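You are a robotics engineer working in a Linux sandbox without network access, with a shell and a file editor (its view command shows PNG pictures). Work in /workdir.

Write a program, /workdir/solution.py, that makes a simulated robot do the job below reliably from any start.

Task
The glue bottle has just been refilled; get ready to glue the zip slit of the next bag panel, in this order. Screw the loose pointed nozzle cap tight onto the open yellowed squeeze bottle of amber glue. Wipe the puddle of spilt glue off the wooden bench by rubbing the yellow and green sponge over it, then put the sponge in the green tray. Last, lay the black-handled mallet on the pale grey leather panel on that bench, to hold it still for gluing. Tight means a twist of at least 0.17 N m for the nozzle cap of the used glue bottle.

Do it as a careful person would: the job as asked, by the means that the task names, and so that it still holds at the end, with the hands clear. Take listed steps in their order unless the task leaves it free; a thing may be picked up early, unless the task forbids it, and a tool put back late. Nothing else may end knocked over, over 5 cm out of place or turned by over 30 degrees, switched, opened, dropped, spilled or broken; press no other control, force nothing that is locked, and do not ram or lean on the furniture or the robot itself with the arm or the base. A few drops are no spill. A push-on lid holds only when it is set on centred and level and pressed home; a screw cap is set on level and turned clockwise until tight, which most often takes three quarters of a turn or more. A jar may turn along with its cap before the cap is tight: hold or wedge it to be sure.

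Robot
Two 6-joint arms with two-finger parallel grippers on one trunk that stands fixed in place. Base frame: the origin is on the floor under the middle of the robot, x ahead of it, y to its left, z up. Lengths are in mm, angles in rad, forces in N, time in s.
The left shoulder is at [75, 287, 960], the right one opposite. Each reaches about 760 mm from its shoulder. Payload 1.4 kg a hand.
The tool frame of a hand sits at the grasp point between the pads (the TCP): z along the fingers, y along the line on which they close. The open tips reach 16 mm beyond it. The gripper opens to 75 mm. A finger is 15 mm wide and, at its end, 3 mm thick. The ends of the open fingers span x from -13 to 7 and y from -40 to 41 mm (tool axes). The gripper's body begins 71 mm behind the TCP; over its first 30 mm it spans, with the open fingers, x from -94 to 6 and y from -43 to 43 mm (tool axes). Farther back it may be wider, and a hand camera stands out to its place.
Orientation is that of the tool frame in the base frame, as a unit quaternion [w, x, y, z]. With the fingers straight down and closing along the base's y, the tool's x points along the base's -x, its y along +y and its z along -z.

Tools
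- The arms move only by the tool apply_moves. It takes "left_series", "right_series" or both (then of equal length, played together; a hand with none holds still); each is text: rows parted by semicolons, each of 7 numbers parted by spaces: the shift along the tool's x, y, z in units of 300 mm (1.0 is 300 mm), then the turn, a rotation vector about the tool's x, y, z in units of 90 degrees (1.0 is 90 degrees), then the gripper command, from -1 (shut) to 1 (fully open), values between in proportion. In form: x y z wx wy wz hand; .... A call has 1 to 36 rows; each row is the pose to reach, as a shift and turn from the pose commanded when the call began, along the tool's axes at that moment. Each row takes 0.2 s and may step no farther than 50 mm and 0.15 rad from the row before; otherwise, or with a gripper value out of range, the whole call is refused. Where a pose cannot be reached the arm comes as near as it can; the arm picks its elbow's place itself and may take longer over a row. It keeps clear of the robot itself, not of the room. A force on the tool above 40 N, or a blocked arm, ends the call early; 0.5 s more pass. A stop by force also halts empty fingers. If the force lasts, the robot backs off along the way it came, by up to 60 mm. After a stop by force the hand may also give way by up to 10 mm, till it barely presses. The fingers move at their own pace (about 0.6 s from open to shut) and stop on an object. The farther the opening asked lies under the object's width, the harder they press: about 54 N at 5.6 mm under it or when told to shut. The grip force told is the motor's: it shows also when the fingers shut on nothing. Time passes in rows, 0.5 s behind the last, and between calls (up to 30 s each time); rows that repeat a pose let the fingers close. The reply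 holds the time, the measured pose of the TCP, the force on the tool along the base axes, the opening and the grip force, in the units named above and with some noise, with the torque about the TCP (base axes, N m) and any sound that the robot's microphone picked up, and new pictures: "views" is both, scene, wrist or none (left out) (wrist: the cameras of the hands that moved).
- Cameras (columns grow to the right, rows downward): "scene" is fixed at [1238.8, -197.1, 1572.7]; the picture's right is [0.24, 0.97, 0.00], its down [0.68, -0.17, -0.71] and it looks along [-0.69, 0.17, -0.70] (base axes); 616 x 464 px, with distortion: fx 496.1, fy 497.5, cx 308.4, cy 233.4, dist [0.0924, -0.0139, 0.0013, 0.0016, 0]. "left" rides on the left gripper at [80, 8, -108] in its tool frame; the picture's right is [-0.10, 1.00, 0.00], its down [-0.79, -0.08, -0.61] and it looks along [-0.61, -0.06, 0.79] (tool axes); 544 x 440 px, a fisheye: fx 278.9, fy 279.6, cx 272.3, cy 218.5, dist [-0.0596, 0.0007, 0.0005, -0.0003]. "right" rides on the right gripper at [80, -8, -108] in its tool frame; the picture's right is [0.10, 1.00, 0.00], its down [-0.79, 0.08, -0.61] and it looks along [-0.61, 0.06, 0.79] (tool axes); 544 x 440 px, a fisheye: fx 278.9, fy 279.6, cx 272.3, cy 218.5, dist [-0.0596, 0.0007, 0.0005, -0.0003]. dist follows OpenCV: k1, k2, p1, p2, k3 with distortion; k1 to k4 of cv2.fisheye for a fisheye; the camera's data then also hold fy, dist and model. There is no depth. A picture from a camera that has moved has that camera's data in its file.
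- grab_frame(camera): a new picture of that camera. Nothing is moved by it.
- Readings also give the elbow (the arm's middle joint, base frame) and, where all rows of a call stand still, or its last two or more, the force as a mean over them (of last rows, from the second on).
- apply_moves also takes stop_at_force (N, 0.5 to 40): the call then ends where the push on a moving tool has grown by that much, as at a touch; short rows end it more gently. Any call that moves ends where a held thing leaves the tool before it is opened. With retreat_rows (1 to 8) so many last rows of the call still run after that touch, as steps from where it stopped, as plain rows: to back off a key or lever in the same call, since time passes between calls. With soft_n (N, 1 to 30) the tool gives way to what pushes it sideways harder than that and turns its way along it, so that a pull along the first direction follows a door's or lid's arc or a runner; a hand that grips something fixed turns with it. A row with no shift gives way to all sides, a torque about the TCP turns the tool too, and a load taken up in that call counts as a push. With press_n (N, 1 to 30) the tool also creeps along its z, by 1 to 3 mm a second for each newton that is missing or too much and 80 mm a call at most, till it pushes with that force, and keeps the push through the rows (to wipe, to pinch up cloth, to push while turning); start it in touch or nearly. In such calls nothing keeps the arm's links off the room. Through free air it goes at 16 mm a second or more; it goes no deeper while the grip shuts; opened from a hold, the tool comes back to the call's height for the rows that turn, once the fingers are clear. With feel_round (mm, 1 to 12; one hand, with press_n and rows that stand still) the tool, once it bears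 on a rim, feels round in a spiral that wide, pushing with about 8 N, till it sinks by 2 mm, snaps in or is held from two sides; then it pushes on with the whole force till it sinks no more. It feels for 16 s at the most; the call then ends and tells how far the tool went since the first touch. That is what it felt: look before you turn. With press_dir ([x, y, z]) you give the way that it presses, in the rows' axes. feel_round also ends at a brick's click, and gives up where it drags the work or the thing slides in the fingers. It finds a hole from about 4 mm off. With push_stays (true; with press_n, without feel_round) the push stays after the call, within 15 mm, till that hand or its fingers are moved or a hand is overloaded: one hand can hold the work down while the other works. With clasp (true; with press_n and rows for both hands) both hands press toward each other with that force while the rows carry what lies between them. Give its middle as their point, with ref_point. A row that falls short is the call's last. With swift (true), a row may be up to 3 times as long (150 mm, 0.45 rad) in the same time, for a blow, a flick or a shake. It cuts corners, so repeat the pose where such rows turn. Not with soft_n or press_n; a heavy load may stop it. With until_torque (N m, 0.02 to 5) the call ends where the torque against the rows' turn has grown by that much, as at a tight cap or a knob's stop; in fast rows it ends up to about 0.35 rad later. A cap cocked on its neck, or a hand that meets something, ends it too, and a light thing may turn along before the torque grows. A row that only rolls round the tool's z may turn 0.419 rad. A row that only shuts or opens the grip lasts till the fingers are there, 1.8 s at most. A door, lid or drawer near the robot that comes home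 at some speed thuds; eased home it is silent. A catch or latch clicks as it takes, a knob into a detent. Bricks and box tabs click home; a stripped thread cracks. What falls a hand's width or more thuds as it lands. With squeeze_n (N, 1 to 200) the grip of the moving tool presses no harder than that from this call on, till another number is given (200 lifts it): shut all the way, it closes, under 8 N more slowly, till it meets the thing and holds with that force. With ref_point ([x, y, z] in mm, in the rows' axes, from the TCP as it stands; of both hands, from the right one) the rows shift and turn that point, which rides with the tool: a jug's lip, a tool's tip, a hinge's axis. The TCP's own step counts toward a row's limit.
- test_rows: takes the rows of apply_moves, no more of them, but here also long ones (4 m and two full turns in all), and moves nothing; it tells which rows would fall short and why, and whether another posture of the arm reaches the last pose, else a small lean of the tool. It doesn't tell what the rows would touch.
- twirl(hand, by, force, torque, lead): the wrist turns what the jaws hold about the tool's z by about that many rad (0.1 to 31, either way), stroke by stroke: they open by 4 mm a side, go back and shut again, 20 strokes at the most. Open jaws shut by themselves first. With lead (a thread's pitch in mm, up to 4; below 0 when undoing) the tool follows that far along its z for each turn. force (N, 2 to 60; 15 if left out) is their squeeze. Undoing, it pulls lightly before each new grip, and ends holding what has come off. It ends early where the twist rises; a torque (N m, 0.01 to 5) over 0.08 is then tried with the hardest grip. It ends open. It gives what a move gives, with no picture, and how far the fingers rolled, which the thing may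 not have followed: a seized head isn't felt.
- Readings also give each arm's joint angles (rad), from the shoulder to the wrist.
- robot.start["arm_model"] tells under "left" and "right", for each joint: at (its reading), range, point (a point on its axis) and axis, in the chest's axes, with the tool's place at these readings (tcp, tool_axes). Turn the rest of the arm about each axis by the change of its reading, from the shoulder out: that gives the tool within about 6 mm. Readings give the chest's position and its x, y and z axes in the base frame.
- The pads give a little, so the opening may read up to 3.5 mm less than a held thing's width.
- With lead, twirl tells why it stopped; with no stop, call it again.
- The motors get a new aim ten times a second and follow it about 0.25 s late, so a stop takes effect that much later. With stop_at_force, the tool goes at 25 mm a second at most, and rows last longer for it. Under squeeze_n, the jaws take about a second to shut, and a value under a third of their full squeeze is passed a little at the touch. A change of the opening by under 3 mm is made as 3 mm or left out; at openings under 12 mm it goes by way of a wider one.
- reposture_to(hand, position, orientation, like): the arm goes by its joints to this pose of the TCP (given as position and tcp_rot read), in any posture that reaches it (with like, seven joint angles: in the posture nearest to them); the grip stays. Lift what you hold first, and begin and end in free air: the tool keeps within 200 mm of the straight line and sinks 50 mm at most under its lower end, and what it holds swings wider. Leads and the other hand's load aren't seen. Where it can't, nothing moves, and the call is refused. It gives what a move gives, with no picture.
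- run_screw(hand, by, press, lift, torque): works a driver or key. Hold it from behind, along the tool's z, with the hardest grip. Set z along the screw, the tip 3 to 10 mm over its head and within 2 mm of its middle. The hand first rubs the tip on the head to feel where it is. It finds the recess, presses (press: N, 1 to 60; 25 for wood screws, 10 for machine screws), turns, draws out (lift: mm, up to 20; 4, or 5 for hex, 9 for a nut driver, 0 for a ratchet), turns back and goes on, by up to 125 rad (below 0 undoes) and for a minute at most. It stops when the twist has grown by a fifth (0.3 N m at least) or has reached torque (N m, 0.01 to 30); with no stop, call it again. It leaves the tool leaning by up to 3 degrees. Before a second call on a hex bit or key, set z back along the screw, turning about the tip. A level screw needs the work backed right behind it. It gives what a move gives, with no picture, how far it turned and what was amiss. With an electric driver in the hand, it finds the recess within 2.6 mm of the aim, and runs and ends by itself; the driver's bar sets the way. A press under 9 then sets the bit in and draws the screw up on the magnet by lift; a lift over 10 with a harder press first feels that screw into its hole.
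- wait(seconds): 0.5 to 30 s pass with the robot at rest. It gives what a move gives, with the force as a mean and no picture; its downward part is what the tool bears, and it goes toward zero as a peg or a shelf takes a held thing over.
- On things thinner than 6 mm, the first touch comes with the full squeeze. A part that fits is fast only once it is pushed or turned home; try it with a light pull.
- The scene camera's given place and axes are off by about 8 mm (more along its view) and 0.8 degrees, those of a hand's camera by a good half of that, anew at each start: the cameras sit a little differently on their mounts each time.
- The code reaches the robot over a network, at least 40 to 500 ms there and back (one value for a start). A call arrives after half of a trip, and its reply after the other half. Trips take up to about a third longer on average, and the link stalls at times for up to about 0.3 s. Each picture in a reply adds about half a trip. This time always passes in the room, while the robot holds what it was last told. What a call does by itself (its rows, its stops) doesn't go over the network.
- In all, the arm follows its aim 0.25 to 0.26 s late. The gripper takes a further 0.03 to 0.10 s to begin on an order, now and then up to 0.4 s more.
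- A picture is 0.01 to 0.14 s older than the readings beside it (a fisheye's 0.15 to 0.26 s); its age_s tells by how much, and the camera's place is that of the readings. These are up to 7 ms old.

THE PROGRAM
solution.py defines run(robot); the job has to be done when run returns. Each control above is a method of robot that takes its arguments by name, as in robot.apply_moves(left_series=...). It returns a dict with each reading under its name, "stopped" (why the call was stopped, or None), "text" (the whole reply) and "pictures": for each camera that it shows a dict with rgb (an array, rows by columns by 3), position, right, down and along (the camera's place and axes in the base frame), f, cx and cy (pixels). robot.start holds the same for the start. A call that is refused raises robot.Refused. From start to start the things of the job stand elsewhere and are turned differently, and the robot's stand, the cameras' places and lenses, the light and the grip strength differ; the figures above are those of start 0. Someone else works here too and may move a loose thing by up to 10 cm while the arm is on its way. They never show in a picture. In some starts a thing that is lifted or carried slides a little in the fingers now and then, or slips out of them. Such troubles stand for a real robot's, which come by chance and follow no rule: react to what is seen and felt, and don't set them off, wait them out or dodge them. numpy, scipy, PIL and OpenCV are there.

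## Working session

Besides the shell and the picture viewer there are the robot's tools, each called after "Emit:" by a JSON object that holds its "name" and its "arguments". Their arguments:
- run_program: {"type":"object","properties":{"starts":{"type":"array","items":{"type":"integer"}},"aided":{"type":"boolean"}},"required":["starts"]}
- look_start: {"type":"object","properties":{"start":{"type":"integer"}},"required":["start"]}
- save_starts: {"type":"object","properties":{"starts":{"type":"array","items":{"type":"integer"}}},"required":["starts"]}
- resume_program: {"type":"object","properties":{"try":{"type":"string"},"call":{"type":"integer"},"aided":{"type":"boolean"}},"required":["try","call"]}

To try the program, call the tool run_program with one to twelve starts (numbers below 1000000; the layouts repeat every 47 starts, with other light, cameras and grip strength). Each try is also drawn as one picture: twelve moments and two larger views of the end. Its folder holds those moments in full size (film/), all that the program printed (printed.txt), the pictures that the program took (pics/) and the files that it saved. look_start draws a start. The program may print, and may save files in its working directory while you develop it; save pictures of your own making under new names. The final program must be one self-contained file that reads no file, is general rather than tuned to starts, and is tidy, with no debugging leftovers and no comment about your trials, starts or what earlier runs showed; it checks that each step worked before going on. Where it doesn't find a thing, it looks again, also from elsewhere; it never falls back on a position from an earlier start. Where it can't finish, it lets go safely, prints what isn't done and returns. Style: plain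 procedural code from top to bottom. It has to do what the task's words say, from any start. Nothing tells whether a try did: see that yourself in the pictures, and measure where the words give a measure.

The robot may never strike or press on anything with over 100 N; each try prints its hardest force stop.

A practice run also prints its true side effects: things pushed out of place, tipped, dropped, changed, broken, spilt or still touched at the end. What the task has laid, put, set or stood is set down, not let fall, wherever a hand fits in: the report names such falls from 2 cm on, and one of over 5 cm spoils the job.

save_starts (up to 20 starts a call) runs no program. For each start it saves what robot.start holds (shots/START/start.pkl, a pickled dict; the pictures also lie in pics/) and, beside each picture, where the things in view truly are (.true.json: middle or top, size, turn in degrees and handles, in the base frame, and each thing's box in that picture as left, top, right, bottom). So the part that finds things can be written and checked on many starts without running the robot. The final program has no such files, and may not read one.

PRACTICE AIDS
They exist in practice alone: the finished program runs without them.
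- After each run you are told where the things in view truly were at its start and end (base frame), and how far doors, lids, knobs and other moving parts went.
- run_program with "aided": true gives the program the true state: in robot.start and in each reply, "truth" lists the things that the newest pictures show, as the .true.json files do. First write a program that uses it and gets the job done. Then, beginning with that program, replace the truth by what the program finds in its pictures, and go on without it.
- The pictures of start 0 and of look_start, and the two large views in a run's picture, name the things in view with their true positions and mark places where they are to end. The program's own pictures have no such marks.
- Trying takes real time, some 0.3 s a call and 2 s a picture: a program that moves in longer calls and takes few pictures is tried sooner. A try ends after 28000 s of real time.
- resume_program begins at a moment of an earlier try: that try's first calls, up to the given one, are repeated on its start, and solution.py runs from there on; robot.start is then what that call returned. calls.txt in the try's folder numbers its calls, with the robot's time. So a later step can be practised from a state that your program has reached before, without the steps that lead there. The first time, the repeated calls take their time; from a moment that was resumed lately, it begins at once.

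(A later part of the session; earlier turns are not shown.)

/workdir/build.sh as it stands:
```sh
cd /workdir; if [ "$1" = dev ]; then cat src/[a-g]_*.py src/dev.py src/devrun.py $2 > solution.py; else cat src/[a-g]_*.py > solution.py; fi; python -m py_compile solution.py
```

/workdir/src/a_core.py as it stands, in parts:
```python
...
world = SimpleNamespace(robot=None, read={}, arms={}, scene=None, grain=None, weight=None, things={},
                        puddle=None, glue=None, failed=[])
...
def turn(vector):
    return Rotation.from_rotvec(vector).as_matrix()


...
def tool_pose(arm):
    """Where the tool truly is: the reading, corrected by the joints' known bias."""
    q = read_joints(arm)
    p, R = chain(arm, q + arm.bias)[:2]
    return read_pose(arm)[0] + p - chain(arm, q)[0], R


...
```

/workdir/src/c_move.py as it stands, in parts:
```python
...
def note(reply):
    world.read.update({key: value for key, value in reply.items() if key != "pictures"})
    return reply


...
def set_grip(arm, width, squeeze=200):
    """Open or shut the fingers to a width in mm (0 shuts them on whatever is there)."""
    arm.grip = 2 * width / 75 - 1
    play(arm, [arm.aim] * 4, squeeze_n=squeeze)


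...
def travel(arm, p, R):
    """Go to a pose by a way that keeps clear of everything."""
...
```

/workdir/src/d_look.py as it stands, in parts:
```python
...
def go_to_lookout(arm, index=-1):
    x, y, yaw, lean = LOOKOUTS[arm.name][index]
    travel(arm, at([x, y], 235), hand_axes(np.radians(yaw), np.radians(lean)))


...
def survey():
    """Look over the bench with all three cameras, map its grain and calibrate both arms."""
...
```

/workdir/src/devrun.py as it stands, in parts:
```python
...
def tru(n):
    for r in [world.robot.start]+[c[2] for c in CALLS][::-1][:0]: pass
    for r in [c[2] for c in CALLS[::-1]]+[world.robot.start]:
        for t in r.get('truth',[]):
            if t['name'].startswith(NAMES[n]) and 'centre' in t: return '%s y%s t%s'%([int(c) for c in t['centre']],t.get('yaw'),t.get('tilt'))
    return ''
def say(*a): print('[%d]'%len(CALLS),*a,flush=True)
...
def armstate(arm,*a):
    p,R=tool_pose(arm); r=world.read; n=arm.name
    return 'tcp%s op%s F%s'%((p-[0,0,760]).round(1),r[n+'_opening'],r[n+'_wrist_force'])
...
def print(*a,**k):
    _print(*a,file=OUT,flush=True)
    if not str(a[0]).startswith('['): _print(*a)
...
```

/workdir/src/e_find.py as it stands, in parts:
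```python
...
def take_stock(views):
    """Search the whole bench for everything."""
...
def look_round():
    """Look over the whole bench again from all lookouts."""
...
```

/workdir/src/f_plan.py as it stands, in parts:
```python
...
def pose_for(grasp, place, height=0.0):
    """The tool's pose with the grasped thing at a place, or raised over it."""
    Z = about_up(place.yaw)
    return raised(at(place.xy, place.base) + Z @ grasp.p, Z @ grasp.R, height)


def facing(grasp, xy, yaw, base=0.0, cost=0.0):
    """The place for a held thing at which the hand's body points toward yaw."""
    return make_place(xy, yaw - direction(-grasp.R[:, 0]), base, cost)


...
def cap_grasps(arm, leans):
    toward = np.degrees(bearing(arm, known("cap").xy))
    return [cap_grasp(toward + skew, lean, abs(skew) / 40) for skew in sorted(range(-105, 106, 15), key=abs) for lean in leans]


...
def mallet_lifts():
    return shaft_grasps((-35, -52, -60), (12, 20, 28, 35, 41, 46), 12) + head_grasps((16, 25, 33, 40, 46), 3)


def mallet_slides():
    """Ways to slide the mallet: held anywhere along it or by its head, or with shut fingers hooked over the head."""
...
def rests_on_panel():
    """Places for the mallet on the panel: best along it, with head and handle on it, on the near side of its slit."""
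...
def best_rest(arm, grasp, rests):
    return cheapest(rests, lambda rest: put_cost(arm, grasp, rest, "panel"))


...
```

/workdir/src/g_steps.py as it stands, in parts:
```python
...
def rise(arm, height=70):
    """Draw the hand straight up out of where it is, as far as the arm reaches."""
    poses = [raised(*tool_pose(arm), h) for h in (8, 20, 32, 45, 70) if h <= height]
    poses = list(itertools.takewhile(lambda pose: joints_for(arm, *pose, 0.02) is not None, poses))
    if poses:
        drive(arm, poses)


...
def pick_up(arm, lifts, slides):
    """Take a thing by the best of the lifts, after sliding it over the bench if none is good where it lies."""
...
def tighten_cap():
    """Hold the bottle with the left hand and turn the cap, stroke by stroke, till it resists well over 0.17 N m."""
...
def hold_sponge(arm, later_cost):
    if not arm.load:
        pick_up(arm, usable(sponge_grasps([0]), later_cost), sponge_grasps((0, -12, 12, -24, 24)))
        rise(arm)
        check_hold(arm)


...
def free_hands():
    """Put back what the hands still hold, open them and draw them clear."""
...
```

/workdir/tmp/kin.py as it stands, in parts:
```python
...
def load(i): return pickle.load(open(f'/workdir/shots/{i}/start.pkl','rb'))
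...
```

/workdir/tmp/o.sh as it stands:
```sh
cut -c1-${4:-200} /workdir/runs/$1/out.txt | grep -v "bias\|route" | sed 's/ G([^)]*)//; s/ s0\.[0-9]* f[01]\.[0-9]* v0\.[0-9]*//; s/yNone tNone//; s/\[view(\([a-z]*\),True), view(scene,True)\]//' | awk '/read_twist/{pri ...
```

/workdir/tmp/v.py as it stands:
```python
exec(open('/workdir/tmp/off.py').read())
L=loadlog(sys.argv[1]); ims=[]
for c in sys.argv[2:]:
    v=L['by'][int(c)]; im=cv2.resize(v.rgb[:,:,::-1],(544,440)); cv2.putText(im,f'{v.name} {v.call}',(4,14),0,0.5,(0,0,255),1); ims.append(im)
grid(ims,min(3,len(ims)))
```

```bash
cd /workdir && cat > src/hook1.py <<'E'
def mode():
    b=np.array([t for t in world.robot.start['truth'] if t['name'].startswith('used') and 'centre' in t][0]['centre'][:2])
    M={(508,-322):('cock',7),(447,-188):('cock',13),(434,-238):('cock',20),(454,-116):('drop',0),(482,-109):('drop',1),(378,-188):('drop',2)}
    return M[min(M,key=lambda k:np.linalg.norm(b-k))]
_fn=find_neck
def find_neck(arm,place):
    m,v=mode()
    T=turn([0,np.radians(-v),0]); arm.load.R=T@arm.load.R; arm.load.p=T@arm.load.p
    return _fn(arm,place)
def drop(arm):
    n=arm.load.name; w=arm.load.width
    say('DROP',n,armstate(arm),tru(n)); arm.load=None; arm.burden=0; set_grip(arm,w); note(world.robot.wait(seconds=2)); say(world.read['text'][-200:]); note(world.robot.grab_frame(camera='scene')); say('  ->',tru(n))
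    note(world.robot.wait(seconds=5)); note(world.robot.grab_frame(camera='scene')); say('  ->',tru(n)); go_to_lookout(arm)
def _run(robot):
    world.robot=robot; take_stock(survey()); m,v=mode(); say('MODE',m,v); L,R=world.arms['left'],world.arms['right']
    try:
        if m=='cock': tighten_cap()
        else:
            pick_up(R,cap_grasps(R,[14]),[]); rise(R,(32,70,70)[v])
            if v==2:
                p,Q=tool_pose(R); travel(R,p+[0,-20,70],Q)
            drop(R)
    except Trouble as t:
        print(t); free_hands()
    hold_sponge(L,lambda g:0)
    if v in (1,13): travel(L,*pose_for(L.load,facing(L.load,world.glue.mean(0),0),110))
    drop(L)
    pick_up(R,mallet_lifts(),mallet_slides()); R.burden=4; rise(R)
    if v in (1,13,2): 
        pl=best_rest(R,R.load,rests_on_panel())[0]
        if pl: travel(R,*pose_for(R.load,pl,70))
    drop(R)
    look_round()
E
sh build.sh dev src/hook1.py && echo ok
```

```text
ok
```

Emit:
{"name": "run_program", "arguments": {"starts": [20,21,38,52,6,7], "aided": true}}

```text
start 20: the program ran to its end; ended at 414 s after 236 calls; force stops 0; side effects: mallet was dropped, not set down; sponge was laid on the spill, not wiped over it; sponge was let fall 5 cm into its place; two-faced mallet was let fall 6 cm into its place; picture: runs/030_start20/film.png
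truly, at the start (base frame, mm): used glue bottle middle [508.0, -322.0, 819.0], turned -116.0 degrees; sponge middle [425.0, 82.0, 776.0]; tray for finished tags top [460.0, 318.0, 763.0], turned -118.0 degrees; two-faced mallet middle [736.0, -406.0, 772.0], turned 95.0 degrees; top panel of the left pile middle [650.0, -36.0, 763.0], its own corners [[611.0, 78.0, 764.0], [549.0, -103.0, 762.0], [674.0, -146.0, 763.0], [736.0, 36.0, 762.0]], 100% lying open; nozzle cap of the used glue bottle middle [440.0, -360.0, 793.0], turned -90.0 degrees; tray for finished tags middle [460.0, 318.0, 772.0], turned -118.0 degrees; glue brush middle [485.0, -776.0, 765.0], turned -87.0 degrees
truly, at the end (base frame, mm): used glue bottle middle [510.0, -322.0, 819.0], turned -119.0 degrees; sponge middle [411.0, 67.0, 776.0]; tray for finished tags top [460.0, 318.0, 763.0], turned -118.0 degrees; two-faced mallet middle [701.0, -403.0, 772.0], turned 95.0 degrees; top panel of the left pile middle [650.0, -36.0, 763.0], its own corners [[611.0, 78.0, 764.0], [549.0, -103.0, 762.0], [674.0, -146.0, 763.0], [736.0, 36.0, 762.0]], 100% lying open; nozzle cap of the used glue bottle middle [510.0, -322.0, 898.0], turned 117.0 degrees; tray for finished tags middle [460.0, 318.0, 772.0], turned -118.0 degrees; glue brush middle [485.0, -776.0, 765.0], turned -87.0 degrees; pencil middle [730.0, 360.0, 764.0], turned -80.0 degrees

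start 21: the program ran to its end; ended at 283 s after 143 calls; force stops 0; side effects: mallet was dropped, not set down; sponge was dropped, not set down; sponge was laid on the spill, not wiped over it; sponge was let fall 11 cm into its place; two-faced mallet was let fall 5 cm into its place; picture: runs/030_start21/film.png
truly, at the start (base frame, mm): used glue bottle middle [447.0, -188.0, 819.0], turned 108.0 degrees; sponge middle [443.0, 177.0, 776.0]; tray for finished tags top [430.0, 407.0, 763.0], turned 90.0 degrees; two-faced mallet middle [751.0, -195.0, 772.0], turned 85.0 degrees; top panel of the left pile middle [650.0, 64.0, 763.0], its own corners [[611.0, 178.0, 764.0], [549.0, -3.0, 762.0], [674.0, -46.0, 763.0], [736.0, 136.0, 762.0]], 100% lying open; nozzle cap of the used glue bottle middle [440.0, -260.0, 793.0], turned -90.0 degrees; glue brush middle [485.0, -676.0, 765.0], turned -87.0 degrees; tray for finished tags middle [430.0, 407.0, 772.0], turned 90.0 degrees; lid of the glue pot middle [510.0, -750.0, 818.0], turned -90.0 degrees; glue pot middle [510.0, -750.0, 791.0], turned -90.0 degrees
truly, at the end (base frame, mm): used glue bottle middle [447.0, -188.0, 819.0], turned 107.0 degrees; sponge middle [412.0, 47.0, 776.0]; tray for finished tags top [430.0, 407.0, 763.0], turned 90.0 degrees; two-faced mallet middle [620.0, 45.0, 773.0], turned 144.0 degrees; top panel of the left pile middle [650.0, 64.0, 761.0], its own corners [[611.0, 179.0, 762.0], [549.0, -3.0, 761.0], [674.0, -46.0, 761.0], [736.0, 136.0, 761.0]], 100% lying open; tray for finished tags middle [430.0, 407.0, 772.0], turned 90.0 degrees; nozzle cap of the used glue bottle middle [445.0, -182.0, 906.0], turned -163.0 degrees; glue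 brush middle [485.0, -676.0, 765.0], turned -87.0 degrees; lid of the glue pot middle [510.0, -750.0, 818.0], turned -90.0 degrees; glue pot middle [510.0, -750.0, 791.0], turned -90.0 degrees; nozzle cap of the new glue bottle middle [650.0, -750.0, 898.0], turned -70.0 degrees; pencil middle [730.0, 460.0, 764.0], turned -80.0 degrees; crepe rubber block middle [690.0, -670.0, 769.0], turned -70.0 degrees; new glue bottle middle [650.0, -750.0, 819.0], turned -70.0 degrees; blunt bone folder middle [770.0, -529.0, 763.0], turned -78.0 degrees; steel star stamp middle [480.0, -819.0, 767.0], turned -90.0 degrees
the cap is not seen on the bottle

start 38: the program ran to its end; ended at 390 s after 218 calls; force stops 0; side effects: sponge was dropped, not set down; sponge was laid on the spill, not wiped over it; sponge was let fall 6 cm into its place; picture: runs/030_start38/film.png
truly, at the start (base frame, mm): used glue bottle middle [434.0, -238.0, 819.0], turned -147.0 degrees; sponge middle [474.0, 135.0, 776.0]; tray for finished tags top [537.0, 417.0, 763.0], turned 122.0 degrees; two-faced mallet middle [653.0, -306.0, 772.0], turned -56.0 degrees; top panel of the left pile middle [650.0, 14.0, 763.0], its own corners [[611.0, 128.0, 764.0], [549.0, -53.0, 762.0], [674.0, -96.0, 763.0], [736.0, 86.0, 762.0]], 100% lying open; nozzle cap of the used glue bottle middle [440.0, -310.0, 793.0], turned -90.0 degrees; glue brush middle [485.0, -726.0, 765.0], turned -87.0 degrees
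truly, at the end (base frame, mm): used glue bottle middle [438.0, -242.0, 819.0], turned 46.0 degrees; sponge middle [468.0, 122.0, 776.0]; tray for finished tags top [537.0, 417.0, 763.0], turned 122.0 degrees; two-faced mallet middle [653.0, -306.0, 772.0], turned -56.0 degrees; top panel of the left pile middle [650.0, 14.0, 763.0], its own corners [[611.0, 128.0, 764.0], [549.0, -53.0, 762.0], [674.0, -96.0, 763.0], [736.0, 86.0, 762.0]], 100% lying open; nozzle cap of the used glue bottle middle [438.0, -242.0, 898.0], turned 49.0 degrees; tray for finished tags middle [537.0, 417.0, 772.0], turned 122.0 degrees; blunt bone folder middle [770.0, -579.0, 763.0], turned -78.0 degrees; glue brush middle [485.0, -726.0, 765.0], turned -87.0 degrees; pencil middle [730.0, 410.0, 764.0], turned -80.0 degrees
Traceback (most recent call last):
  File "solution.py", line 1839, in run
    try: _run(Spy(robot))
         ~~~~^^^^^^^^^^^^
  File "solution.py", line 1870, in _run
    pick_up(R,mallet_lifts(),mallet_slides()); R.burden=4; rise(R)
    ~~~~~~~^^^^^^^^^^^^^^^^^^^^^^^^^^^^^^^^^^
  File "solution.py", line 1439, in pick_up
    take(arm, name, choose)
    ~~~~^^^^^^^^^^^^^^^^^^^
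  File "solution.py", line 1367, in take
    raise Trouble(f"the fingers met something on the way down to the {name}")
<run_path>.Trouble: the fingers met something on the way down to the mallet

start 52: the program ran to its end; ended at 183 s after 91 calls; force stops 0; side effects: mallet was dropped, not set down; sponge was dropped, not set down; sponge was laid on the spill, not wiped over it; sponge was let fall 6 cm into its place; two-faced mallet was let fall 7 cm into its place; picture: runs/030_start52/film.png
truly, at the start (base frame, mm): used glue bottle middle [454.0, -116.0, 819.0], turned -24.0 degrees; sponge middle [416.0, 145.0, 776.0]; tray for finished tags top [595.0, 323.0, 763.0], turned 7.0 degrees; two-faced mallet middle [675.0, -235.0, 772.0], turned 173.0 degrees; top panel of the left pile middle [650.0, 14.0, 763.0], its own corners [[611.0, 128.0, 764.0], [549.0, -53.0, 762.0], [674.0, -96.0, 763.0], [736.0, 86.0, 762.0]], 100% lying open; nozzle cap of the used glue bottle middle [440.0, -310.0, 793.0], turned -90.0 degrees
truly, at the end (base frame, mm): used glue bottle middle [454.0, -116.0, 819.0], turned -24.0 degrees; sponge middle [412.0, 166.0, 776.0]; tray for finished tags top [595.0, 323.0, 763.0], turned 7.0 degrees; two-faced mallet middle [645.0, -236.0, 772.0], turned 173.0 degrees; top panel of the left pile middle [650.0, 14.0, 761.0], its own corners [[611.0, 129.0, 762.0], [549.0, -53.0, 761.0], [674.0, -96.0, 761.0], [736.0, 86.0, 761.0]], 100% lying open; nozzle cap of the used glue bottle middle [440.0, -314.0, 793.0], turned -87.0 degrees; tray for finished tags middle [595.0, 323.0, 772.0], turned 7.0 degrees; glue brush middle [485.0, -726.0, 765.0], turned -87.0 degrees; pencil middle [730.0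, 410.0, 764.0], turned -80.0 degrees; lid of the glue pot middle [510.0, -800.0, 818.0], turned -90.0 degrees; glue pot middle [510.0, -800.0, 791.0], turned -90.0 degrees; nozzle cap of the new glue bottle middle [650.0, -800.0, 898.0], turned -70.0 degrees

start 6: the program ran to its end; ended at 176 s after 92 calls; force stops 0; side effects: mallet was dropped, not set down; sponge was dropped, not set down; sponge was laid on the spill, not wiped over it; sponge was let fall 10 cm into its place; two-faced mallet was let fall 6 cm into its place; picture: runs/030_start6/film.png
truly, at the start (base frame, mm): used glue bottle middle [482.0, -109.0, 819.0], turned 61.0 degrees; sponge middle [468.0, 143.0, 776.0]; tray for finished tags top [552.0, 323.0, 763.0], turned 99.0 degrees; two-faced mallet middle [624.0, -309.0, 772.0], turned -26.0 degrees; top panel of the left pile middle [700.0, 14.0, 763.0], its own corners [[661.0, 128.0, 764.0], [599.0, -53.0, 762.0], [724.0, -96.0, 763.0], [786.0, 86.0, 762.0]], 100% lying open; nozzle cap of the used glue bottle middle [490.0, -310.0, 793.0], turned -90.0 degrees; tray for finished tags middle [552.0, 323.0, 772.0], turned 99.0 degrees
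truly, at the end (base frame, mm): used glue bottle middle [482.0, -109.0, 819.0], turned 61.0 degrees; sponge middle [470.0, -7.0, 776.0]; tray for finished tags top [552.0, 323.0, 763.0], turned 99.0 degrees; two-faced mallet middle [601.0, -326.0, 772.0], turned -25.0 degrees; top panel of the left pile middle [700.0, 14.0, 763.0], its own corners [[661.0, 128.0, 764.0], [599.0, -53.0, 762.0], [724.0, -96.0, 763.0], [786.0, 86.0, 762.0]], 100% lying open; nozzle cap of the used glue bottle middle [489.0, -310.0, 793.0], turned -90.0 degrees; tray for finished tags middle [552.0, 323.0, 772.0], turned 99.0 degrees; glue brush middle [535.0, -726.0, 765.0], turned -87.0 degrees; lid of the glue pot middle [560.0, -800.0, 818.0], turned -90.0 degrees; glue pot middle [560.0, -800.0, 791.0], turned -90.0 degrees

start 7: the program ran to its end; ended at 171 s after 92 calls; force stops 0; side effects: glue bottle nozzle on the floor; mallet was dropped, not set down; sponge was dropped, not set down; sponge was laid on the spill, not wiped over it; sponge was let fall 7 cm into its place; two-faced mallet was let fall 6 cm into its place; picture: runs/030_start7/film.png
truly, at the start (base frame, mm): used glue bottle middle [378.0, -188.0, 819.0], turned 117.0 degrees; sponge middle [469.0, 206.0, 776.0]; tray for finished tags top [575.0, 391.0, 763.0], turned 71.0 degrees; two-faced mallet middle [671.0, -324.0, 772.0], turned 99.0 degrees; top panel of the left pile middle [650.0, 14.0, 763.0], its own corners [[611.0, 128.0, 764.0], [549.0, -53.0, 762.0], [674.0, -96.0, 763.0], [736.0, 86.0, 762.0]], 100% lying open; nozzle cap of the used glue bottle middle [440.0, -310.0, 793.0], turned -90.0 degrees
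truly, at the end (base frame, mm): used glue bottle middle [378.0, -188.0, 819.0], turned 117.0 degrees; sponge middle [452.0, 221.0, 776.0]; tray for finished tags top [575.0, 391.0, 763.0], turned 71.0 degrees; two-faced mallet middle [648.0, -327.0, 772.0], turned 99.0 degrees; top panel of the left pile middle [650.0, 14.0, 763.0], its own corners [[611.0, 128.0, 764.0], [549.0, -53.0, 762.0], [674.0, -96.0, 763.0], [736.0, 86.0, 762.0]], 100% lying open; tray for finished tags middle [575.0, 391.0, 772.0], turned 71.0 degrees; glue brush middle [485.0, -726.0, 765.0], turned -87.0 degrees; lid of the glue pot middle [510.0, -800.0, 818.0], turned -90.0 degrees; pencil middle [730.0, 410.0, 764.0], turned -80.0 degrees; glue pot middle [510.0, -800.0, 791.0], turned -90.0 degrees
```

```bash
cd /workdir; for s in 20 21 38; do echo == $s; sh tmp/o.sh 030_start$s 8 200 170 | grep -v "check_on\|^ [a-z]*P" | cut -c1-330; done
```

```text
== 20
arr1868 7.9s
[12] MODE cock 7
[12] best_slide  -> [G(cap p[-12.  -1.  18.] z[ 0.7   0.08 -0.71] c0.4), [P([ 441.3 -357.7] 0 b0), P([ 401.3 -397.7] 0 b0)]]  
[18] lower right P([ 441.7 -357.7] 0 b0) [55, 42] -> 42.01 tcp[ 415.  -361.1   60.3] op46.0 F[-1.6, 0
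[26] lower right P([ 442.  -357.5] 0 b0) [30, 20, 10, 0] -> 0.82 tcp[ 430.5 -358.3   19.1] op46.0 F[3
[27] shut_on right -> None tcp[ 430.  -358.7   19.3] op30.2 F[1.8, -0.3, 0.1] [440, -359, 794] y-90.0 t0 
[30] let_go right P([ 399.9 -397.9] -0 b0) -> None tcp[ 386.9 -399.4   18.6] op46.1 F[-0.2, 1.0, -2.1] 
[39] lower right P([ 400.2 -397.1] 0 b0) [55, 42] -> 41.91 tcp[ 394.2 -394.8   61.1] op46.1 F[-2.4, -0.4, 2.4] [398, -400,
[47] lower right P([ 400.3 -397.1] 0 b0) [30, 20, 10, 0] -> -1.19 tcp[ 394.3 -395.2   18. ] op46.1 F[-1.1, 0.6, 1.0] [398,
[48] shut_on right -> None tcp[ 394.7 -394.1   18.1] op30.2 F[-2.3, 0.0, 0.9] [398, -397, 794] y-90.0 t0 
[49] cap_in_hand  -> [-1.8  0.4 19.1] None[398, -397, 794] y-90.0 t0 
[52] check_hold right -> None tcp[ 510.4 -326.4  161.2] op30.2 F[-4.4, 0.0, -1.1][507, -324, 937] y16.0 t0 
[56] lower right P([ 508.9 -319.8] 106 b106) [30, 26] -> 22.36 tcp[ 508.5 -325.3  146.5] op30.2 F[-5.6, 0.0, -0.8] [507, -
[57] cap_in_hand  -> [-1.7  0.3 19. ] None[507, -322, 922] y16.0 t1 
[64] lower right P([ 509.1 -320. ] 106 b106) [22, 18, 15, 2] -> 5.19 tcp[ 510.6 -328.6  128.4] op30.2 F[-4.7, 0.3, 0.5] [5
[64] find_neck  -> 5.19  
[68] let_go right P([ 509.1 -320. ] 0 b106) -> None tcp[ 508.2 -310.6  126.4] op46.1 F[6.0, -0.1, 0.0] 
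[71] best_hold  ->  
[74] find_cap_on_bottle  -> True P([ 509.8 -319.9] 0 b109)[509, -323, 903] y-166.0 t0 
[77] lower left P([ 509.8 -319.9] 0 b0) [55, 42] -> 42.88 tcp[ 488.3 -289.7  126. ] op75.0 F[-5.8, 6.
[79] find_cap_on_bottle  -> True P([ 511.8 -318.7] 0 b112)[509, -323, 903] y-166.0 t0 
[85] lower left P([ 511.8 -318.7] 0 b0) [30, 20, 12, 0] -> 0.85 tcp[ 503.7 -307.1   84. ] op75.0 F[-6
[86] hold_bottle left right -> None tcp[ 503.9 -307.5   83.4] op63.1 F[-1.9, 1.7, 1.5][509, -322, 819] y-119.0 t0 2.2s
[95] lower right P([ 511.6 -319.7] -62 b106) [24, 14, 6, 0, 0] -> -2.39 tcp[ 509.5 -316.8  121.6] op46.1 F[5.7, -0.4, 0.4] [510,
0.05 0.10 0.04 0.05 0.07 0.08 0.07 0.07 0.06 0.09 0.05 0.09 0.09 0.06 0.04 0.08 0.11 0.11 0.07 0.04 0.12 0.03 0.08 0.09 0.10 0.10 0.08 0.06 0.11 0.05 0.04 0.08 0.11 0.32 0.38 [179] find_cap_on_bottle  -> True P([ 510.9 -320.4] 0 b106)[510, -322, 898] y117.0 t0 
[179] usable  -> [G(sponge p[-6.  0. 27.] z[ 0.34  0.   -0.94] c0.3),, G(sponge p[ 6. -0. 27.] z[-0.34  0.   -0.94] c0.
[185] lower left P([424.9  83.5] 45 b0) [55, 42] -> 42.23 tcp[415.2  73.4  69.7] op75.0 F[-1.2, -0.7,
[193] lower left P([424.9  83.5] 45 b0) [30, 20, 10, 0] -> 0.30 tcp[421.5  78.9  27.7] op75.0 F[1.4, 
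[194] shut_on left -> None tcp[420.3  79.4  26.2] op36.3 F[-0.5, -0.4, 2.3] [425, 82, 777]  
[195] check_hold left -> None tcp[407.2  69.1  93.3] op33.5 F[-0.8, -0.6, -1.1][411, 72, 839]  
[195] DROP sponge tcp[407.2  69.1  93.3] op33.5 F[-0.8, -0.6, -1.1] [411, 72, 839] 
[197] _joint angles: [-0.377, 0.337, 0.0, 1.351, 1.255, 1.52, -0.333]
right_elbow: [160.0, -340.0, 1209.1]
chest position: [-0.1, -0.3, 960.0]
chest axes: [[1.0, 0.0, 0.0], [0.0, 1.0, 0.0], [0.0, 0.0, 1.0]]
[198]   -> [411, 67, 776] 
[200]   -> [411, 67, 776] 
[207] lower right P([ 738.1 -401.5] 5 b0) [55, 42] -> 42.46 tcp[ 664.  -408.9   62.1] op43.4 F[-7.
[215] lower right P([ 738.  -401.8] 5 b0) [30, 20, 10, 0] -> -0.92 tcp[ 677.8 -406.4   18.7] op43.
[216] shut_on right -> None tcp[ 677.7 -404.7   18.5] op13.5 F[4.1, -1.1, 0.0] [736, -403, 772] y95.0 t2 
[217] DROP mallet tcp[ 643.6 -406.3   91.3] op13.5 F[6.8, -0.4, -3.5] [701, -403, 844] y95.0 t2
[219] joint angles: [-0.211, 0.908, 0.0, 1.124, 0.398, 1.396, -0.286]
right_elbow: [283.0, -347.8, 1122.8]
chest position: [-0.1, -0.3, 960.0]
chest axes: [[1.0, 0.0, 0.0], [0.0, 1.0, 0.0], [0.0, 0.0, 1.0]]
[220]   -> [701, -403, 772] y95.0 t2
[222]   -> [701, -403, 772] y95.0 t2
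[236] find_cap_on_bottle  -> True P([ 511.1 -319.7] 0 b104)[510, -322, 898] y117.0 t0 
[236] take_stock  -> None bottleP([ 511.1 -319.7] 0 b0) true [510, -322, 819] y-119.0 t0
arr1868 6.1s
[236] cpu 48 pictures 46 time 412.8
== 21
arr1904 7.5s
[12] MODE cock 13
[12] best_slide  -> [G(cap p[ -5. -11.  18.] z[ 0.29  0.64 -0.71] c1.5), [P([ 436.1 -263.7] 0 b0), P([ 436.1 -303.7] 0 b0)]]  
[18] lower right P([ 435.9 -264. ] 0 b0) [55, 42] -> 42.53 tcp[ 424.3 -289.5   60.8] op46.0 F[-0.1, -
[26] lower right P([ 436.3 -263.5] 0 b0) [30, 20, 10, 0] -> 0.69 tcp[ 431.  -275.1   19. ] op46.0 F[-
[27] shut_on right -> None tcp[ 430.8 -275.2   18. ] op29.9 F[-2.4, 0.5, 3.6] [439, -259, 794] y-90.0 t0 
[30] let_go right P([ 436.7 -306.2] -0 b0) -> None tcp[ 431.3 -317.8   18.1] op46.0 F[-1.7, 0.3, 2.1] 
[39] lower right P([ 436.8 -305.3] 0 b0) [55, 42] -> 40.64 tcp[ 430.8 -306.    59.9] op46.0 F[-1.5, -0.1, 1.2] [441, -302,
[47] lower right P([ 437.  -305.3] 0 b0) [30, 20, 10, 0] -> -0.26 tcp[ 432.  -306.2   19. ] op46.0 F[2.7, -0.6, -1.8] [441
[48] shut_on right -> None tcp[ 431.6 -305.8   19.1] op30.4 F[4.3, 0.0, 0.0] [441, -302, 794] y-90.0 t0 
[49] cap_in_hand  -> [-1.3  0.2 20.1] None[441, -302, 794] y-90.0 t0 
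[51] check_hold right -> None tcp[ 445.4 -198.3  162. ] op30.4 F[-3.1, -0.7, -0.6][446, -190, 935] y20.0 t1 
[55] lower right P([ 443.9 -191.7] 110 b106) [30, 26] -> 27.38 tcp[ 448.1 -196.2  152.5] op30.4 F[-0.7, 0.6, 1.4] [449, -1
[56] cap_in_hand  -> [-1.4  0.3 20.1] None[449, -188, 927] y20.0 t0 
[63] lower right P([ 444.  -191.8] 110 b106) [22, 18, 15, 2] -> 6.52 tcp[ 448.5 -201.2  129.9] op30.4 F[3.8, 0.5, 5.6] 
[63] find_neck  -> 6.52  
[67] let_go right P([ 444.  -191.8] 0 b106) -> None tcp[ 441.  -183.5  132. ] op46.2 F[0.0, -0.1, -0.8] 
[70] best_hold  ->  
[73] find_cap_on_bottle  -> True P([ 441.7 -186.3] 0 b114)[445, -182, 906] y-163.0 t11 
[76] lower left P([ 441.7 -186.3] 0 b0) [55, 42] -> 42.33 tcp[ 418.6 -157.1  125.5] op75.0 F[-3.6, 4.
[78] find_cap_on_bottle  -> False P([ 441.7 -186.3] 0 b114)[445, -182, 906] y-163.0 t11 
the cap is not seen on the bottle
[84] usable  -> [G(sponge p[-6.  0. 27.] z[ 0.34  0.   -0.94] c0.3),, G(sponge p[ 6. -0. 27.] z[-0.34  0.   -0.94] c0.3
[90] lower left P([444.  175.1] 139 b0) [55, 42] -> 41.49 tcp[433.  185.   68.9] op75.0 F[2.2, 0.2, 1
[98] lower left P([444.  175.1] 139 b0) [30, 20, 10, 0] -> -0.11 tcp[438.1 179.3  27.3] op75.0 F[-0.7
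[99] shut_on left -> None tcp[439.9 178.1  31.3] op33.4 F[1.2, -0.3, -0.5] [443, 175, 778]  
[100] check_hold left -> None tcp[425.5 189.2 100.3] op33.1 F[0.3, -0.8, -2.6][429, 184, 845]  
[101] DROP sponge tcp[414.1  47.6 143.3] op33.1 F[-3.6, 2.9, -0.9] [422, 49, 888] 
[103] _joint angles: [-0.368, 0.358, 0.0, 1.34, 1.229, 1.508, -0.321]
right_elbow: [164.6, -340.1, 1207.1]
chest position: [-0.0, -0.2, 960.0]
chest axes: [[1.0, 0.0, 0.0], [0.0, 1.0, 0.0], [0.0, 0.0, 1.0]]
[104]   -> [412, 47, 776] 
[106]   -> [412, 47, 776] 
[113] lower right P([ 749.9 -201.4] 354 b0) [55, 42] -> 41.74 tcp[ 673.9 -194.6   61.4] op44.4 F[-
[121] lower right P([ 750.1 -201.6] 354 b0) [30, 20, 10, 0] -> -1.00 tcp[ 688.6 -196.6   18.7] op4
[122] shut_on right -> None tcp[ 688.4 -195.6   18. ] op13.6 F[-5.5, -1.1, 0.9] [751, -195, 772] y85.0 t2 
[124] DROP mallet tcp[583.   -4.7  96.2] op13.6 F[-3.4, -2.1, -4.3] [620, 45, 846] y144.0 t3
[126] _joint angles: [0.475, 0.958, 0.0, 0.984, 0.457, 1.274, -0.408]
right_elbow: [270.1, -192.0, 1112.0]
chest position: [-0.0, -0.2, 960.0]
chest axes: [[1.0, 0.0, 0.0], [0.0, 1.0, 0.0], [0.0, 0.0, 1.0]]
[127]   -> [620, 45, 773] y144.0 t2
[129]   -> [620, 45, 773] y144.0 t2
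[143] find_cap_on_bottle  -> False None[445, -182, 906] y-163.0 t11 
[143] take_stock  -> None bottleP([ 444.3 -191.3] 0 b0) true [447, -188, 819] y107.0 t0
arr1904 6.6s
[143] cpu 47 pictures 42 time 281.9
== 38
arr1878 7.9s
[12] MODE cock 20
[12] best_slide  -> [G(cap p[ -4. -12.  18.] z[ 0.22  0.67 -0.71] c1.9), [P([ 428.5 -319.2] 0 b0), P([ 428.5 -359.2] 0 b0)]]  
[18] lower right P([ 428.5 -319.5] 0 b0) [55, 42] -> 42.77 tcp[ 420.  -346.5   61. ] op46.0 F[-0.4, -
[26] lower right P([ 428.6 -318.8] 0 b0) [30, 20, 10, 0] -> 0.33 tcp[ 424.5 -331.1   18.6] op46.0 F[-
[27] shut_on right -> None tcp[ 425.1 -330.5   18.7] op30.2 F[-1.2, 0.2, 0.6] [440, -310, 794] y-90.0 t0 
[30] let_go right P([ 429.1 -360.5] -0 b0) -> None tcp[ 424.7 -372.    18.7] op46.1 F[2.5, -0.7, -0.8] 
[39] lower right P([ 429.7 -360.7] 0 b0) [55, 42] -> 40.52 tcp[ 424.2 -361.    59.7] op46.1 F[1.8, -0.7, 1.7] [442, -352, 
[47] lower right P([ 430.  -360.5] 0 b0) [30, 20, 10, 0] -> 0.83 tcp[ 425.6 -359.9   20. ] op46.1 F[2.8, -0.4, -0.3] [442,
[48] shut_on right -> None tcp[ 425.5 -359.9   19.9] op30.4 F[1.3, -0.5, -0.4] [442, -351, 794] y-90.0 t0 
[49] cap_in_hand  -> [ 0.5  0.1 20.4] None[442, -351, 794] y-90.0 t0 
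[51] check_hold right -> None tcp[ 425.5 -253.7  162.4] op30.4 F[-2.3, -0.9, -0.8][430, -241, 937] y21.0 t1 
[55] lower right P([ 424.5 -247.8] 111 b106) [30, 26] -> 26.27 tcp[ 427.3 -252.2  152.2] op30.4 F[4.0, 0.2, 1.3] [435, -23
[56] cap_in_hand  -> [ 0.5  0.2 20.4] None[435, -237, 925] y21.0 t0 
[63] lower right P([ 424.5 -247.8] 111 b106) [22, 18, 15, 2] -> 3.21 tcp[ 427.8 -258.3  126.4] op30.4 F[-2.1, 0.9, 1.3]
[63] find_neck  -> 3.21  
[67] let_go right P([ 424.5 -247.8] 0 b106) -> None tcp[ 423.3 -238.5  125.6] op46.4 F[2.3, 2.4, -1.3] 
[70] best_hold  ->  
[73] find_cap_on_bottle  -> True P([ 428.7 -249.7] 0 b109)[438, -240, 904] y-160.0 t0 
[76] lower left P([ 428.7 -249.7] 0 b0) [55, 42] -> 41.05 tcp[ 408.4 -218.9  124.2] op75.0 F[-2.6, 3.
[78] find_cap_on_bottle  -> True P([ 431.4 -249.9] 0 b110)[438, -240, 904] y-160.0 t0 
[84] lower left P([ 431.4 -249.9] 0 b0) [30, 20, 12, 0] -> -1.04 tcp[ 422.  -237.9   82.1] op75.0 F[-
[85] hold_bottle left right -> None tcp[ 422.1 -238.6   84. ] op63.1 F[-1.7, 1.1, 1.8][439, -239, 819] y44.0 t0 1.9s
[94] lower right P([ 429.5 -248.8] 18 b106) [24, 14, 6, 0, 0] -> 0.01 tcp[ 427.1 -250.1  124. ] op46.4 F[3.5, 1.1, -0.2] [439, -
-0.02 0.01 0.04 0.02 0.03 0.11 0.06 0.08 0.12 0.05 0.07 0.10 0.03 0.10 0.10 0.10 0.09 0.09 0.10 0.05 0.08 0.07 0.11 0.12 0.01 0.04 0.07 0.07 0.07 0.07 0.04 0.06 0.08 0.07 0.08 0.06 0.03 0.07 0.09 0.08 0.09 0.07 0.06 0.08 0.15 0.20 0.29 0.34 [186] find_cap_on_bottle  -> True P([ 428.6 -251.2] 0 b104)[438, -242, 898] y49.0 t0 
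[186] usable  -> [G(sponge p[-6.  0. 27.] z[ 0.34  0.   -0.94] c0.3),, G(sponge p[ 6. -0. 27.] z[-0.34  0.   -0.94] c0.
[192] lower left P([475.3 121.6] 70 b0) [55, 42] -> 42.40 tcp[471.3 109.5  69.8] op74.6 F[-1.3, -1.4,
[200] lower left P([475.3 121.6] 70 b0) [30, 20, 10, 0] -> 0.59 tcp[472.9 115.1  28. ] op74.6 F[-1.9,
[201] shut_on left -> None tcp[476.3 115.2  34.5] op30.8 F[3.0, -1.4, 0.2] [478, 134, 778]  
[202] check_hold left -> None tcp[469.  100.7 100.5] op29.4 F[-0.3, 0.7, -2.2][472, 120, 842]  
[202] DROP sponge tcp[469.  100.7 100.5] op29.4 F[-0.3, 0.7, -2.2] [472, 120, 842] 
[204] ght_joint angles: [-0.258, 0.754, 0.0, 0.737, 1.471, 1.511, -0.6]
right_elbow: [254.1, -351.0, 1151.9]
chest position: [0.1, 0.1, 959.8]
chest axes: [[1.0, 0.0, 0.0], [0.0, 1.0, 0.0], [0.0, 0.0, 1.0]]
[205]   -> [468, 122, 776] 
[207]   -> [468, 122, 776] 
[214] lower right P([ 638.7 -322.8] 213 b0) [55, 42] -> 38.72 tcp[ 540.1 -332.7   58.8] op43.0 F[-
[218] lower right P([ 646.3 -318.4] 213 b0) [30, 20, 10, 0] -> 50.66 tcp[ 492.7 -319.9   70.8] op4
Traceback (most recent call last):
  File "solution.py", line 1839, in run
    try: _run(Spy(robot))
         ~~~~^^^^^^^^^^^^
  File "solution.py", line 1870, in _run
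    pick_up(R,mallet_lifts(),mallet_slides()); R.burden=4; rise(R)
    ~~~~~~~^^^^^^^^^^^^^^^^^^^^^^^^^^^^^^^^^^
  File "solution.py", line 1439, in pick_up
    take(arm, name, choose)
    ~~~~^^^^^^^^^^^^^^^^^^^
  File "solution.py", line 1367, in take
    raise Trouble(f"the fingers met something on the way down to the {name}")
<run_path>.Trouble: the fingers met something on the way down to the mallet

[218] cpu 37 pictures 39 time 389.9
```

```bash
cd /workdir && for s in 52 6 7; do echo == $s; grep -A3 "DROP" runs/030_start$s/out.txt | cut -c1-150 | grep -v "^--\|route\|^$"; done | head -60
```

```text
== 52
[28] DROP cap tcp[ 443.1 -295.2   49.5] op30.4 F[0.6, 0.8, -2.2] [440, -310, 825] y-90.0 t0
[30] ht_joint angles: [-0.017, 0.531, 0.0, 1.854, 0.543, 1.593, 0.044]
right_elbow: [214.2, -302.9, 1188.0]
chest position: [0.0, 0.1, 960.0]
[50] DROP sponge tcp[405.2 183.9  95.2] op32.4 F[-1.4, -0.2, -2.9] [413, 162, 839] yNone tNone
[52] ht_joint angles: [-0.412, 0.365, 0.0, 1.34, 1.278, 1.536, -0.244]
right_elbow: [165.1, -345.9, 1207.0]
chest position: [0.0, 0.1, 960.0]
[72] DROP mallet tcp[ 614.8 -317.1   90.9] op30.4 F[5.2, -0.9, -3.6] [646, -235, 841] y173.0 t2
[74] ht_joint angles: [-0.054, 0.826, 0.0, 1.223, 0.525, 1.632, 0.091]
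right_elbow: [274.0, -311.9, 1139.1]
chest position: [0.0, 0.1, 960.0]
== 6
[28] DROP cap tcp[ 490.7 -316.1   86.7] op30.6 F[-2.5, 0.6, -1.7] [490, -310, 861] y-90.0 t0
[30] _joint angles: [-0.031, 0.635, 0.0, 1.517, 0.766, 1.548, -0.031]
right_elbow: [236.1, -305.1, 1173.0]
chest position: [0.1, -0.0, 960.0]
[51] DROP sponge tcp[477.2  -3.6 141.1] op33.0 F[-3.6, 3.5, -1.6] [477, -1, 885] yNone tNone
[53] _joint angles: [-0.377, 0.356, 0.0, 1.353, 1.258, 1.489, -0.314]
right_elbow: [163.8, -340.8, 1207.1]
chest position: [0.1, -0.0, 960.0]
[73] DROP mallet tcp[ 628.7 -296.2   97.4] op13.3 F[8.1, -0.5, -3.2] [603, -326, 845] y-25.0 t1
[75] t_joint angles: [-0.01, 0.897, 0.0, 1.021, 0.761, 1.216, -1.147]
right_elbow: [286.0, -302.0, 1125.0]
chest position: [0.1, -0.0, 960.0]
== 7
[29] DROP cap tcp[ 434.  -331.3  149.8] op30.4 F[-0.4, 0.8, -1.5] [437, -327, 923] y-90.0 t1
[31] s: [-0.087, 0.384, 0.0, 1.635, 0.908, 1.541, 0.003]
right_elbow: [179.1, -310.0, 1205.0]
chest position: [-0.1, -0.2, 960.0]
[51] DROP sponge tcp[454.5 222.   95.9] op33.9 F[0.5, -0.5, -1.9] [455, 215, 842] yNone tNone
[53] _joint angles: [-0.389, 0.363, 0.0, 1.349, 1.25, 1.489, -0.236]
right_elbow: [165.1, -343.1, 1207.2]
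chest position: [-0.1, -0.2, 960.0]
[73] DROP mallet tcp[ 594.4 -341.1   92.1] op13.6 F[7.1, 0.4, -3.6] [648, -328, 843] y99.0 t2
[75] joint angles: [-0.098, 0.827, 0.0, 1.187, 0.639, 1.435, -0.169]
right_elbow: [272.9, -321.0, 1139.0]
chest position: [-0.1, -0.2, 960.0]
```

```bash
cd /workdir && grep -A30 "^\[207\]" runs/030_start38/out.txt | cut -c1-260 | head -14; grep -h -A6 "DROP cap" runs/030_start7/out.txt | grep -- "->"; python tmp/v.py 030_start38 211 215 216
```

```text
[207]   -> [468, 122, 776] yNone tNone
[207] route left [380. 380. 235.] lift 0.00 gap 89
[209] route right [ 639. -322.   90.] lift 0.00 gap 47
[211]    bias right [-3.1  1.7 -2.1  1.   0.7 -0.7] 430
[212] check_on mallet [view(right,True), view(scene,True)] -> 3.11 mal=0.65/0.75 bot=0.44/0.73 tra=0.63 pan=0.91 | mal:0.65/0.75 now P([ 638.7 -322.8] 213 b0 s0.52 f0.76 v0.93) true [653, -306, 772] y-56.0 t2 2.7s
[214] lower right G(mallet p[-27.  -0.  20.] z[-0.57  0.   -0.82] c2.6) P([ 638.7 -322.8] 213 b0 s0.52 f0.76 v0.93) [55, 42] -> 38.72 tcp[ 540.1 -332.7   58.8] op43.0 F[-4.8, 0.5, -0.6] [653, -306, 772] y-56.0 t2 
[215]    bias right [ 8.5 -2.8  2.2 -0.6  1.   0.2] 192
[216] check_on mallet [view(right,True), view(scene,True)] -> 9.31 mal=0.60/0.70 bot=0.30/0.75 tra=0.65 pan=0.89 | mal:0.66/0.70 now P([ 646.3 -318.4] 213 b0 s0.52 f0.76 v0.93) true [653, -306, 772] y-56.0 t2 2.2s
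[218] lower right G(mallet p[-27.  -0.  20.] z[-0.57  0.   -0.82] c2.6) P([ 646.3 -318.4] 213 b0 s0.52 f0.76 v0.93) [30, 20, 10, 0] -> 50.66 tcp[ 492.7 -319.9   70.8] op43.0 F[4.9, -0.6, -1.0] [653, -306, 772] y-56.0 t2 
Traceback (most recent call last):
  File "solution.py", line 1839, in run
    try: _run(Spy(robot))
         ~~~~^^^^^^^^^^^^
  File "solution.py", line 1870, in _run
[32]   -> [437, -327, 923] y-90.0 t1
```

View /workdir/tmp/m.png

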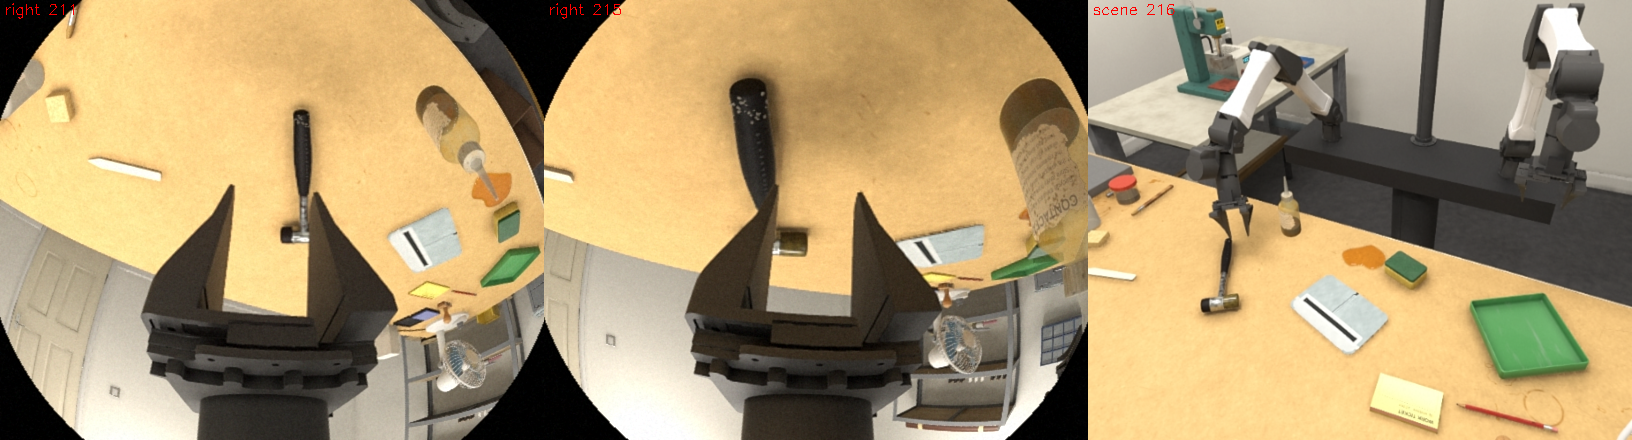

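```bash
cd /workdir && cat > tmp/t72.py <<'E'
exec(open('/workdir/tmp/off.py').read())
L=pickle.load(open(f'/workdir/runs/{sys.argv[1]}/log.pkl','rb')); n=sys.argv[2]
for i in range(int(sys.argv[3]),int(sys.argv[4])+1):
    c,k,o=L['calls'][i-1]
    rows=k.get(n+'_series','').split(';')
    print(i,c,len(rows),rows[-1],o.get(n+'_position'),o.get(n+'_joint angles'),o.get(n+'_wrist_force'),o.get('stopped'),[l for l in o['text'].split('\n') if not l.startswith(('left_','right_','chest','time'))])
print(L['arms'][n].bias)
E
python tmp/t72.py 030_start38 right 208 218
```

```text
208 apply_moves 1  [489.0, -428.7, 987.6] [-0.258, 0.754, 0.0, 0.737, 1.471, 1.511, -0.6] [-3.1, 0.1, -1.1] None ["left joints allow a turn about the tool's z of: [1.745, -2.443]"]
209 apply_moves 4  0.00000 0.00000 0.00000 0.00000 0.00000 0.00000 0.17333 [488.5, -428.7, 987.5] [-0.258, 0.754, 0.0, 0.737, 1.473, 1.511, -0.597] [-3.7, 0.9, -1.1] None ["right joints allow a turn about the tool's z of: [2.793, -1.396]"]
210 apply_moves 17  -0.63897 0.49596 0.62475 -0.16770 -0.25592 -0.37662 0.17333 [519.0, -421.2, 980.2] [-0.223, 0.857, 0.0, 0.585, 1.475, 1.51, -0.653] [-2.9, 0.6, -2.7] None ['right hand out of reach, approached as far as the arm can: row 2 (row 2: joint 4 at its end (1 is at the shoulder); short by 25.0 mm and 0.105 rad)', "right joints allow a turn about the tool's z of: [0.0, -1.396]"]
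211 grab_frame 1  None None None None ['taken']
212 grab_frame 1  None None None None ['taken']
213 apply_moves 12  -0.08376 0.25404 0.43615 -0.09588 -0.18158 -0.09236 0.17333 [519.5, -336.8, 847.2] [-0.14, 0.66, 0.0, 1.482, 0.695, 1.239, -0.695] [4.6, -1.4, 0.3] None ["right joints allow a turn about the tool's z of: [2.793, -1.222]"]
214 apply_moves 5  -0.08719 -0.05329 0.15225 0.04415 -0.03951 -0.00559 0.17333 [561.9, -320.9, 823.3] [-0.094, 0.759, 0.0, 1.435, 0.525, 1.255, -0.635] [-4.8, 0.5, -0.6] None ["right joints allow a turn about the tool's z of: [2.793, -1.396]"]
215 grab_frame 1  None None None None ['taken']
216 grab_frame 1  None None None None ['taken']
217 apply_moves 2  0.01415 0.04430 -0.01579 0.01699 0.00468 0.01515 0.17333 [549.0, -313.4, 813.5] [-0.073, 0.731, 0.0, 1.525, 0.466, 1.29, -0.586] [1.8, -0.8, -0.2] None ["right joints allow a turn about the tool's z of: [2.618, -1.396]"]
218 apply_moves 5  0.07158 0.09331 -0.10682 0.00123 -0.00652 -0.00587 0.17333 [506.3, -307.7, 833.7] [-0.068, 0.538, 0.0, 1.768, 0.4, 1.292, -0.585] [4.9, -0.6, -1.0] None ["right joints allow a turn about the tool's z of: [2.793, -1.396]"]
[-0.05 -0.01  0.03  0.02 -0.04  0.  ]
```

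```bash
cd /workdir && cat > tmp/t73.py <<'E'
import pickle,sys,glob
for d in sorted(sum([glob.glob('/workdir/runs/%s*/log.pkl'%a) for a in sys.argv[1:]],[])):
    L=pickle.load(open(d,'rb'))
    for i,(c,k,o) in enumerate(L['calls']):
        x=[l for l in o['text'].split('\n') if not l.startswith(('left_','right_','chest','time','taken')) and 'joints allow' not in l]
        if x: print(d[14:-8],i+1,c,[l[:230] for l in x])
E
python tmp/t73.py 026 027 028 029 030 | head -40; python tmp/t72.py 030_start38 right 178 186 | cut -c1-330
```

```text
028_start198 108 apply_moves ['right hand out of reach, approached as far as the arm can: row 2 (row 2: the arm would meet the other arm; short by 10.0 mm and 0.017 rad)']
029_start263 116 apply_moves ['right hand out of reach, approached as far as the arm can: row 2 (row 2: the arm would meet the other arm; short by 6.0 mm and 0.017 rad)']
030_start21 102 apply_moves ['heard: thud']
030_start38 110 apply_moves ['right hand out of reach, approached as far as the arm can: row 3 (row 3: the arm would meet the other arm; short by 0.0 mm and 0.14 rad)']
030_start38 111 apply_moves ['right hand out of reach, approached as far as the arm can: row 1 (row 1: the arm would meet the other arm; short by 1.0 mm and 0.087 rad)']
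030_start38 112 apply_moves ['right hand out of reach, approached as far as the arm can: row 1 (row 1: the arm would meet the other arm; short by 15.0 mm and 0.035 rad)']
030_start38 210 apply_moves ['right hand out of reach, approached as far as the arm can: row 2 (row 2: joint 4 at its end (1 is at the shoulder); short by 25.0 mm and 0.105 rad)']
030_start6 52 apply_moves ['heard: thud']
030_start7 30 apply_moves ['heard: thud, thud, thud']
030_start7 31 wait ['heard: thud']
178 apply_moves 5  -0.00813 0.00793 -0.02540 -0.01500 -0.00510 -0.27434 -1.00000 [434.6, -239.1, 881.7] [0.152, 0.609, 0.0, 1.415, 1.096, 1.602, 0.197] [-4.5, 0.1, 3.8] None ["right joints allow a turn about the tool's z of: [1.92, -2.269]"]
179 apply_moves 4  0.00000 0.00000 0.00000 0.00000 0.00000 0.00000 0.22667 [431.2, -241.2, 873.7] [0.154, 0.623, 0.0, 1.428, 1.091, 1.613, 0.185] [-0.3, 1.1, 1.7] None ["right joints allow a turn about the tool's z of: [1.92, -2.269]"]
180 apply_moves 6  0.00511 -0.01464 -0.09687 0.00433 0.00535 -0.24204 0.22667 [425.9, -246.2, 890.7] [0.185, 0.627, 0.0, 1.365, 1.192, 1.618, -0.164] [-0.4, -1.1, -2.0] None ["right joints allow a turn about the tool's z of: [2.269, -1.92]"]
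181 apply_moves 1  [426.0, -246.1, 890.8] [0.185, 0.627, 0.0, 1.365, 1.192, 1.618, -0.164] [-0.3, 0.0, -2.4] None ["left joints allow a turn about the tool's z of: [1.92, -2.094]"]
182 apply_moves 23  0.03632 -0.65713 -0.26695 0.00443 -0.13042 0.01173 0.22667 [488.1, -429.2, 987.1] [-0.26, 0.752, 0.0, 0.742, 1.47, 1.51, -0.602] [-5.8, 0.4, -2.5] None ["right joints allow a turn about the tool's z of: [2.793, -1.396]"]
183 apply_moves 1  [488.2, -429.2, 987.1] [-0.26, 0.754, 0.0, 0.74, 1.47, 1.51, -0.6] [-4.4, 1.5, -3.3] None ["left joints allow a turn about the tool's z of: [1.92, -2.094]"]
184 apply_moves 1  [488.3, -429.1, 987.2] [-0.26, 0.754, 0.0, 0.74, 1.471, 1.51, -0.6] [-3.6, 0.2, -2.0] None ["left joints allow a turn about the tool's z of: [2.094, -2.094]"]
185 grab_frame 1  None None None None ['taken']
186 grab_frame 1  None None None None ['taken']
[-0.05 -0.01  0.03  0.02 -0.04  0.  ]
```

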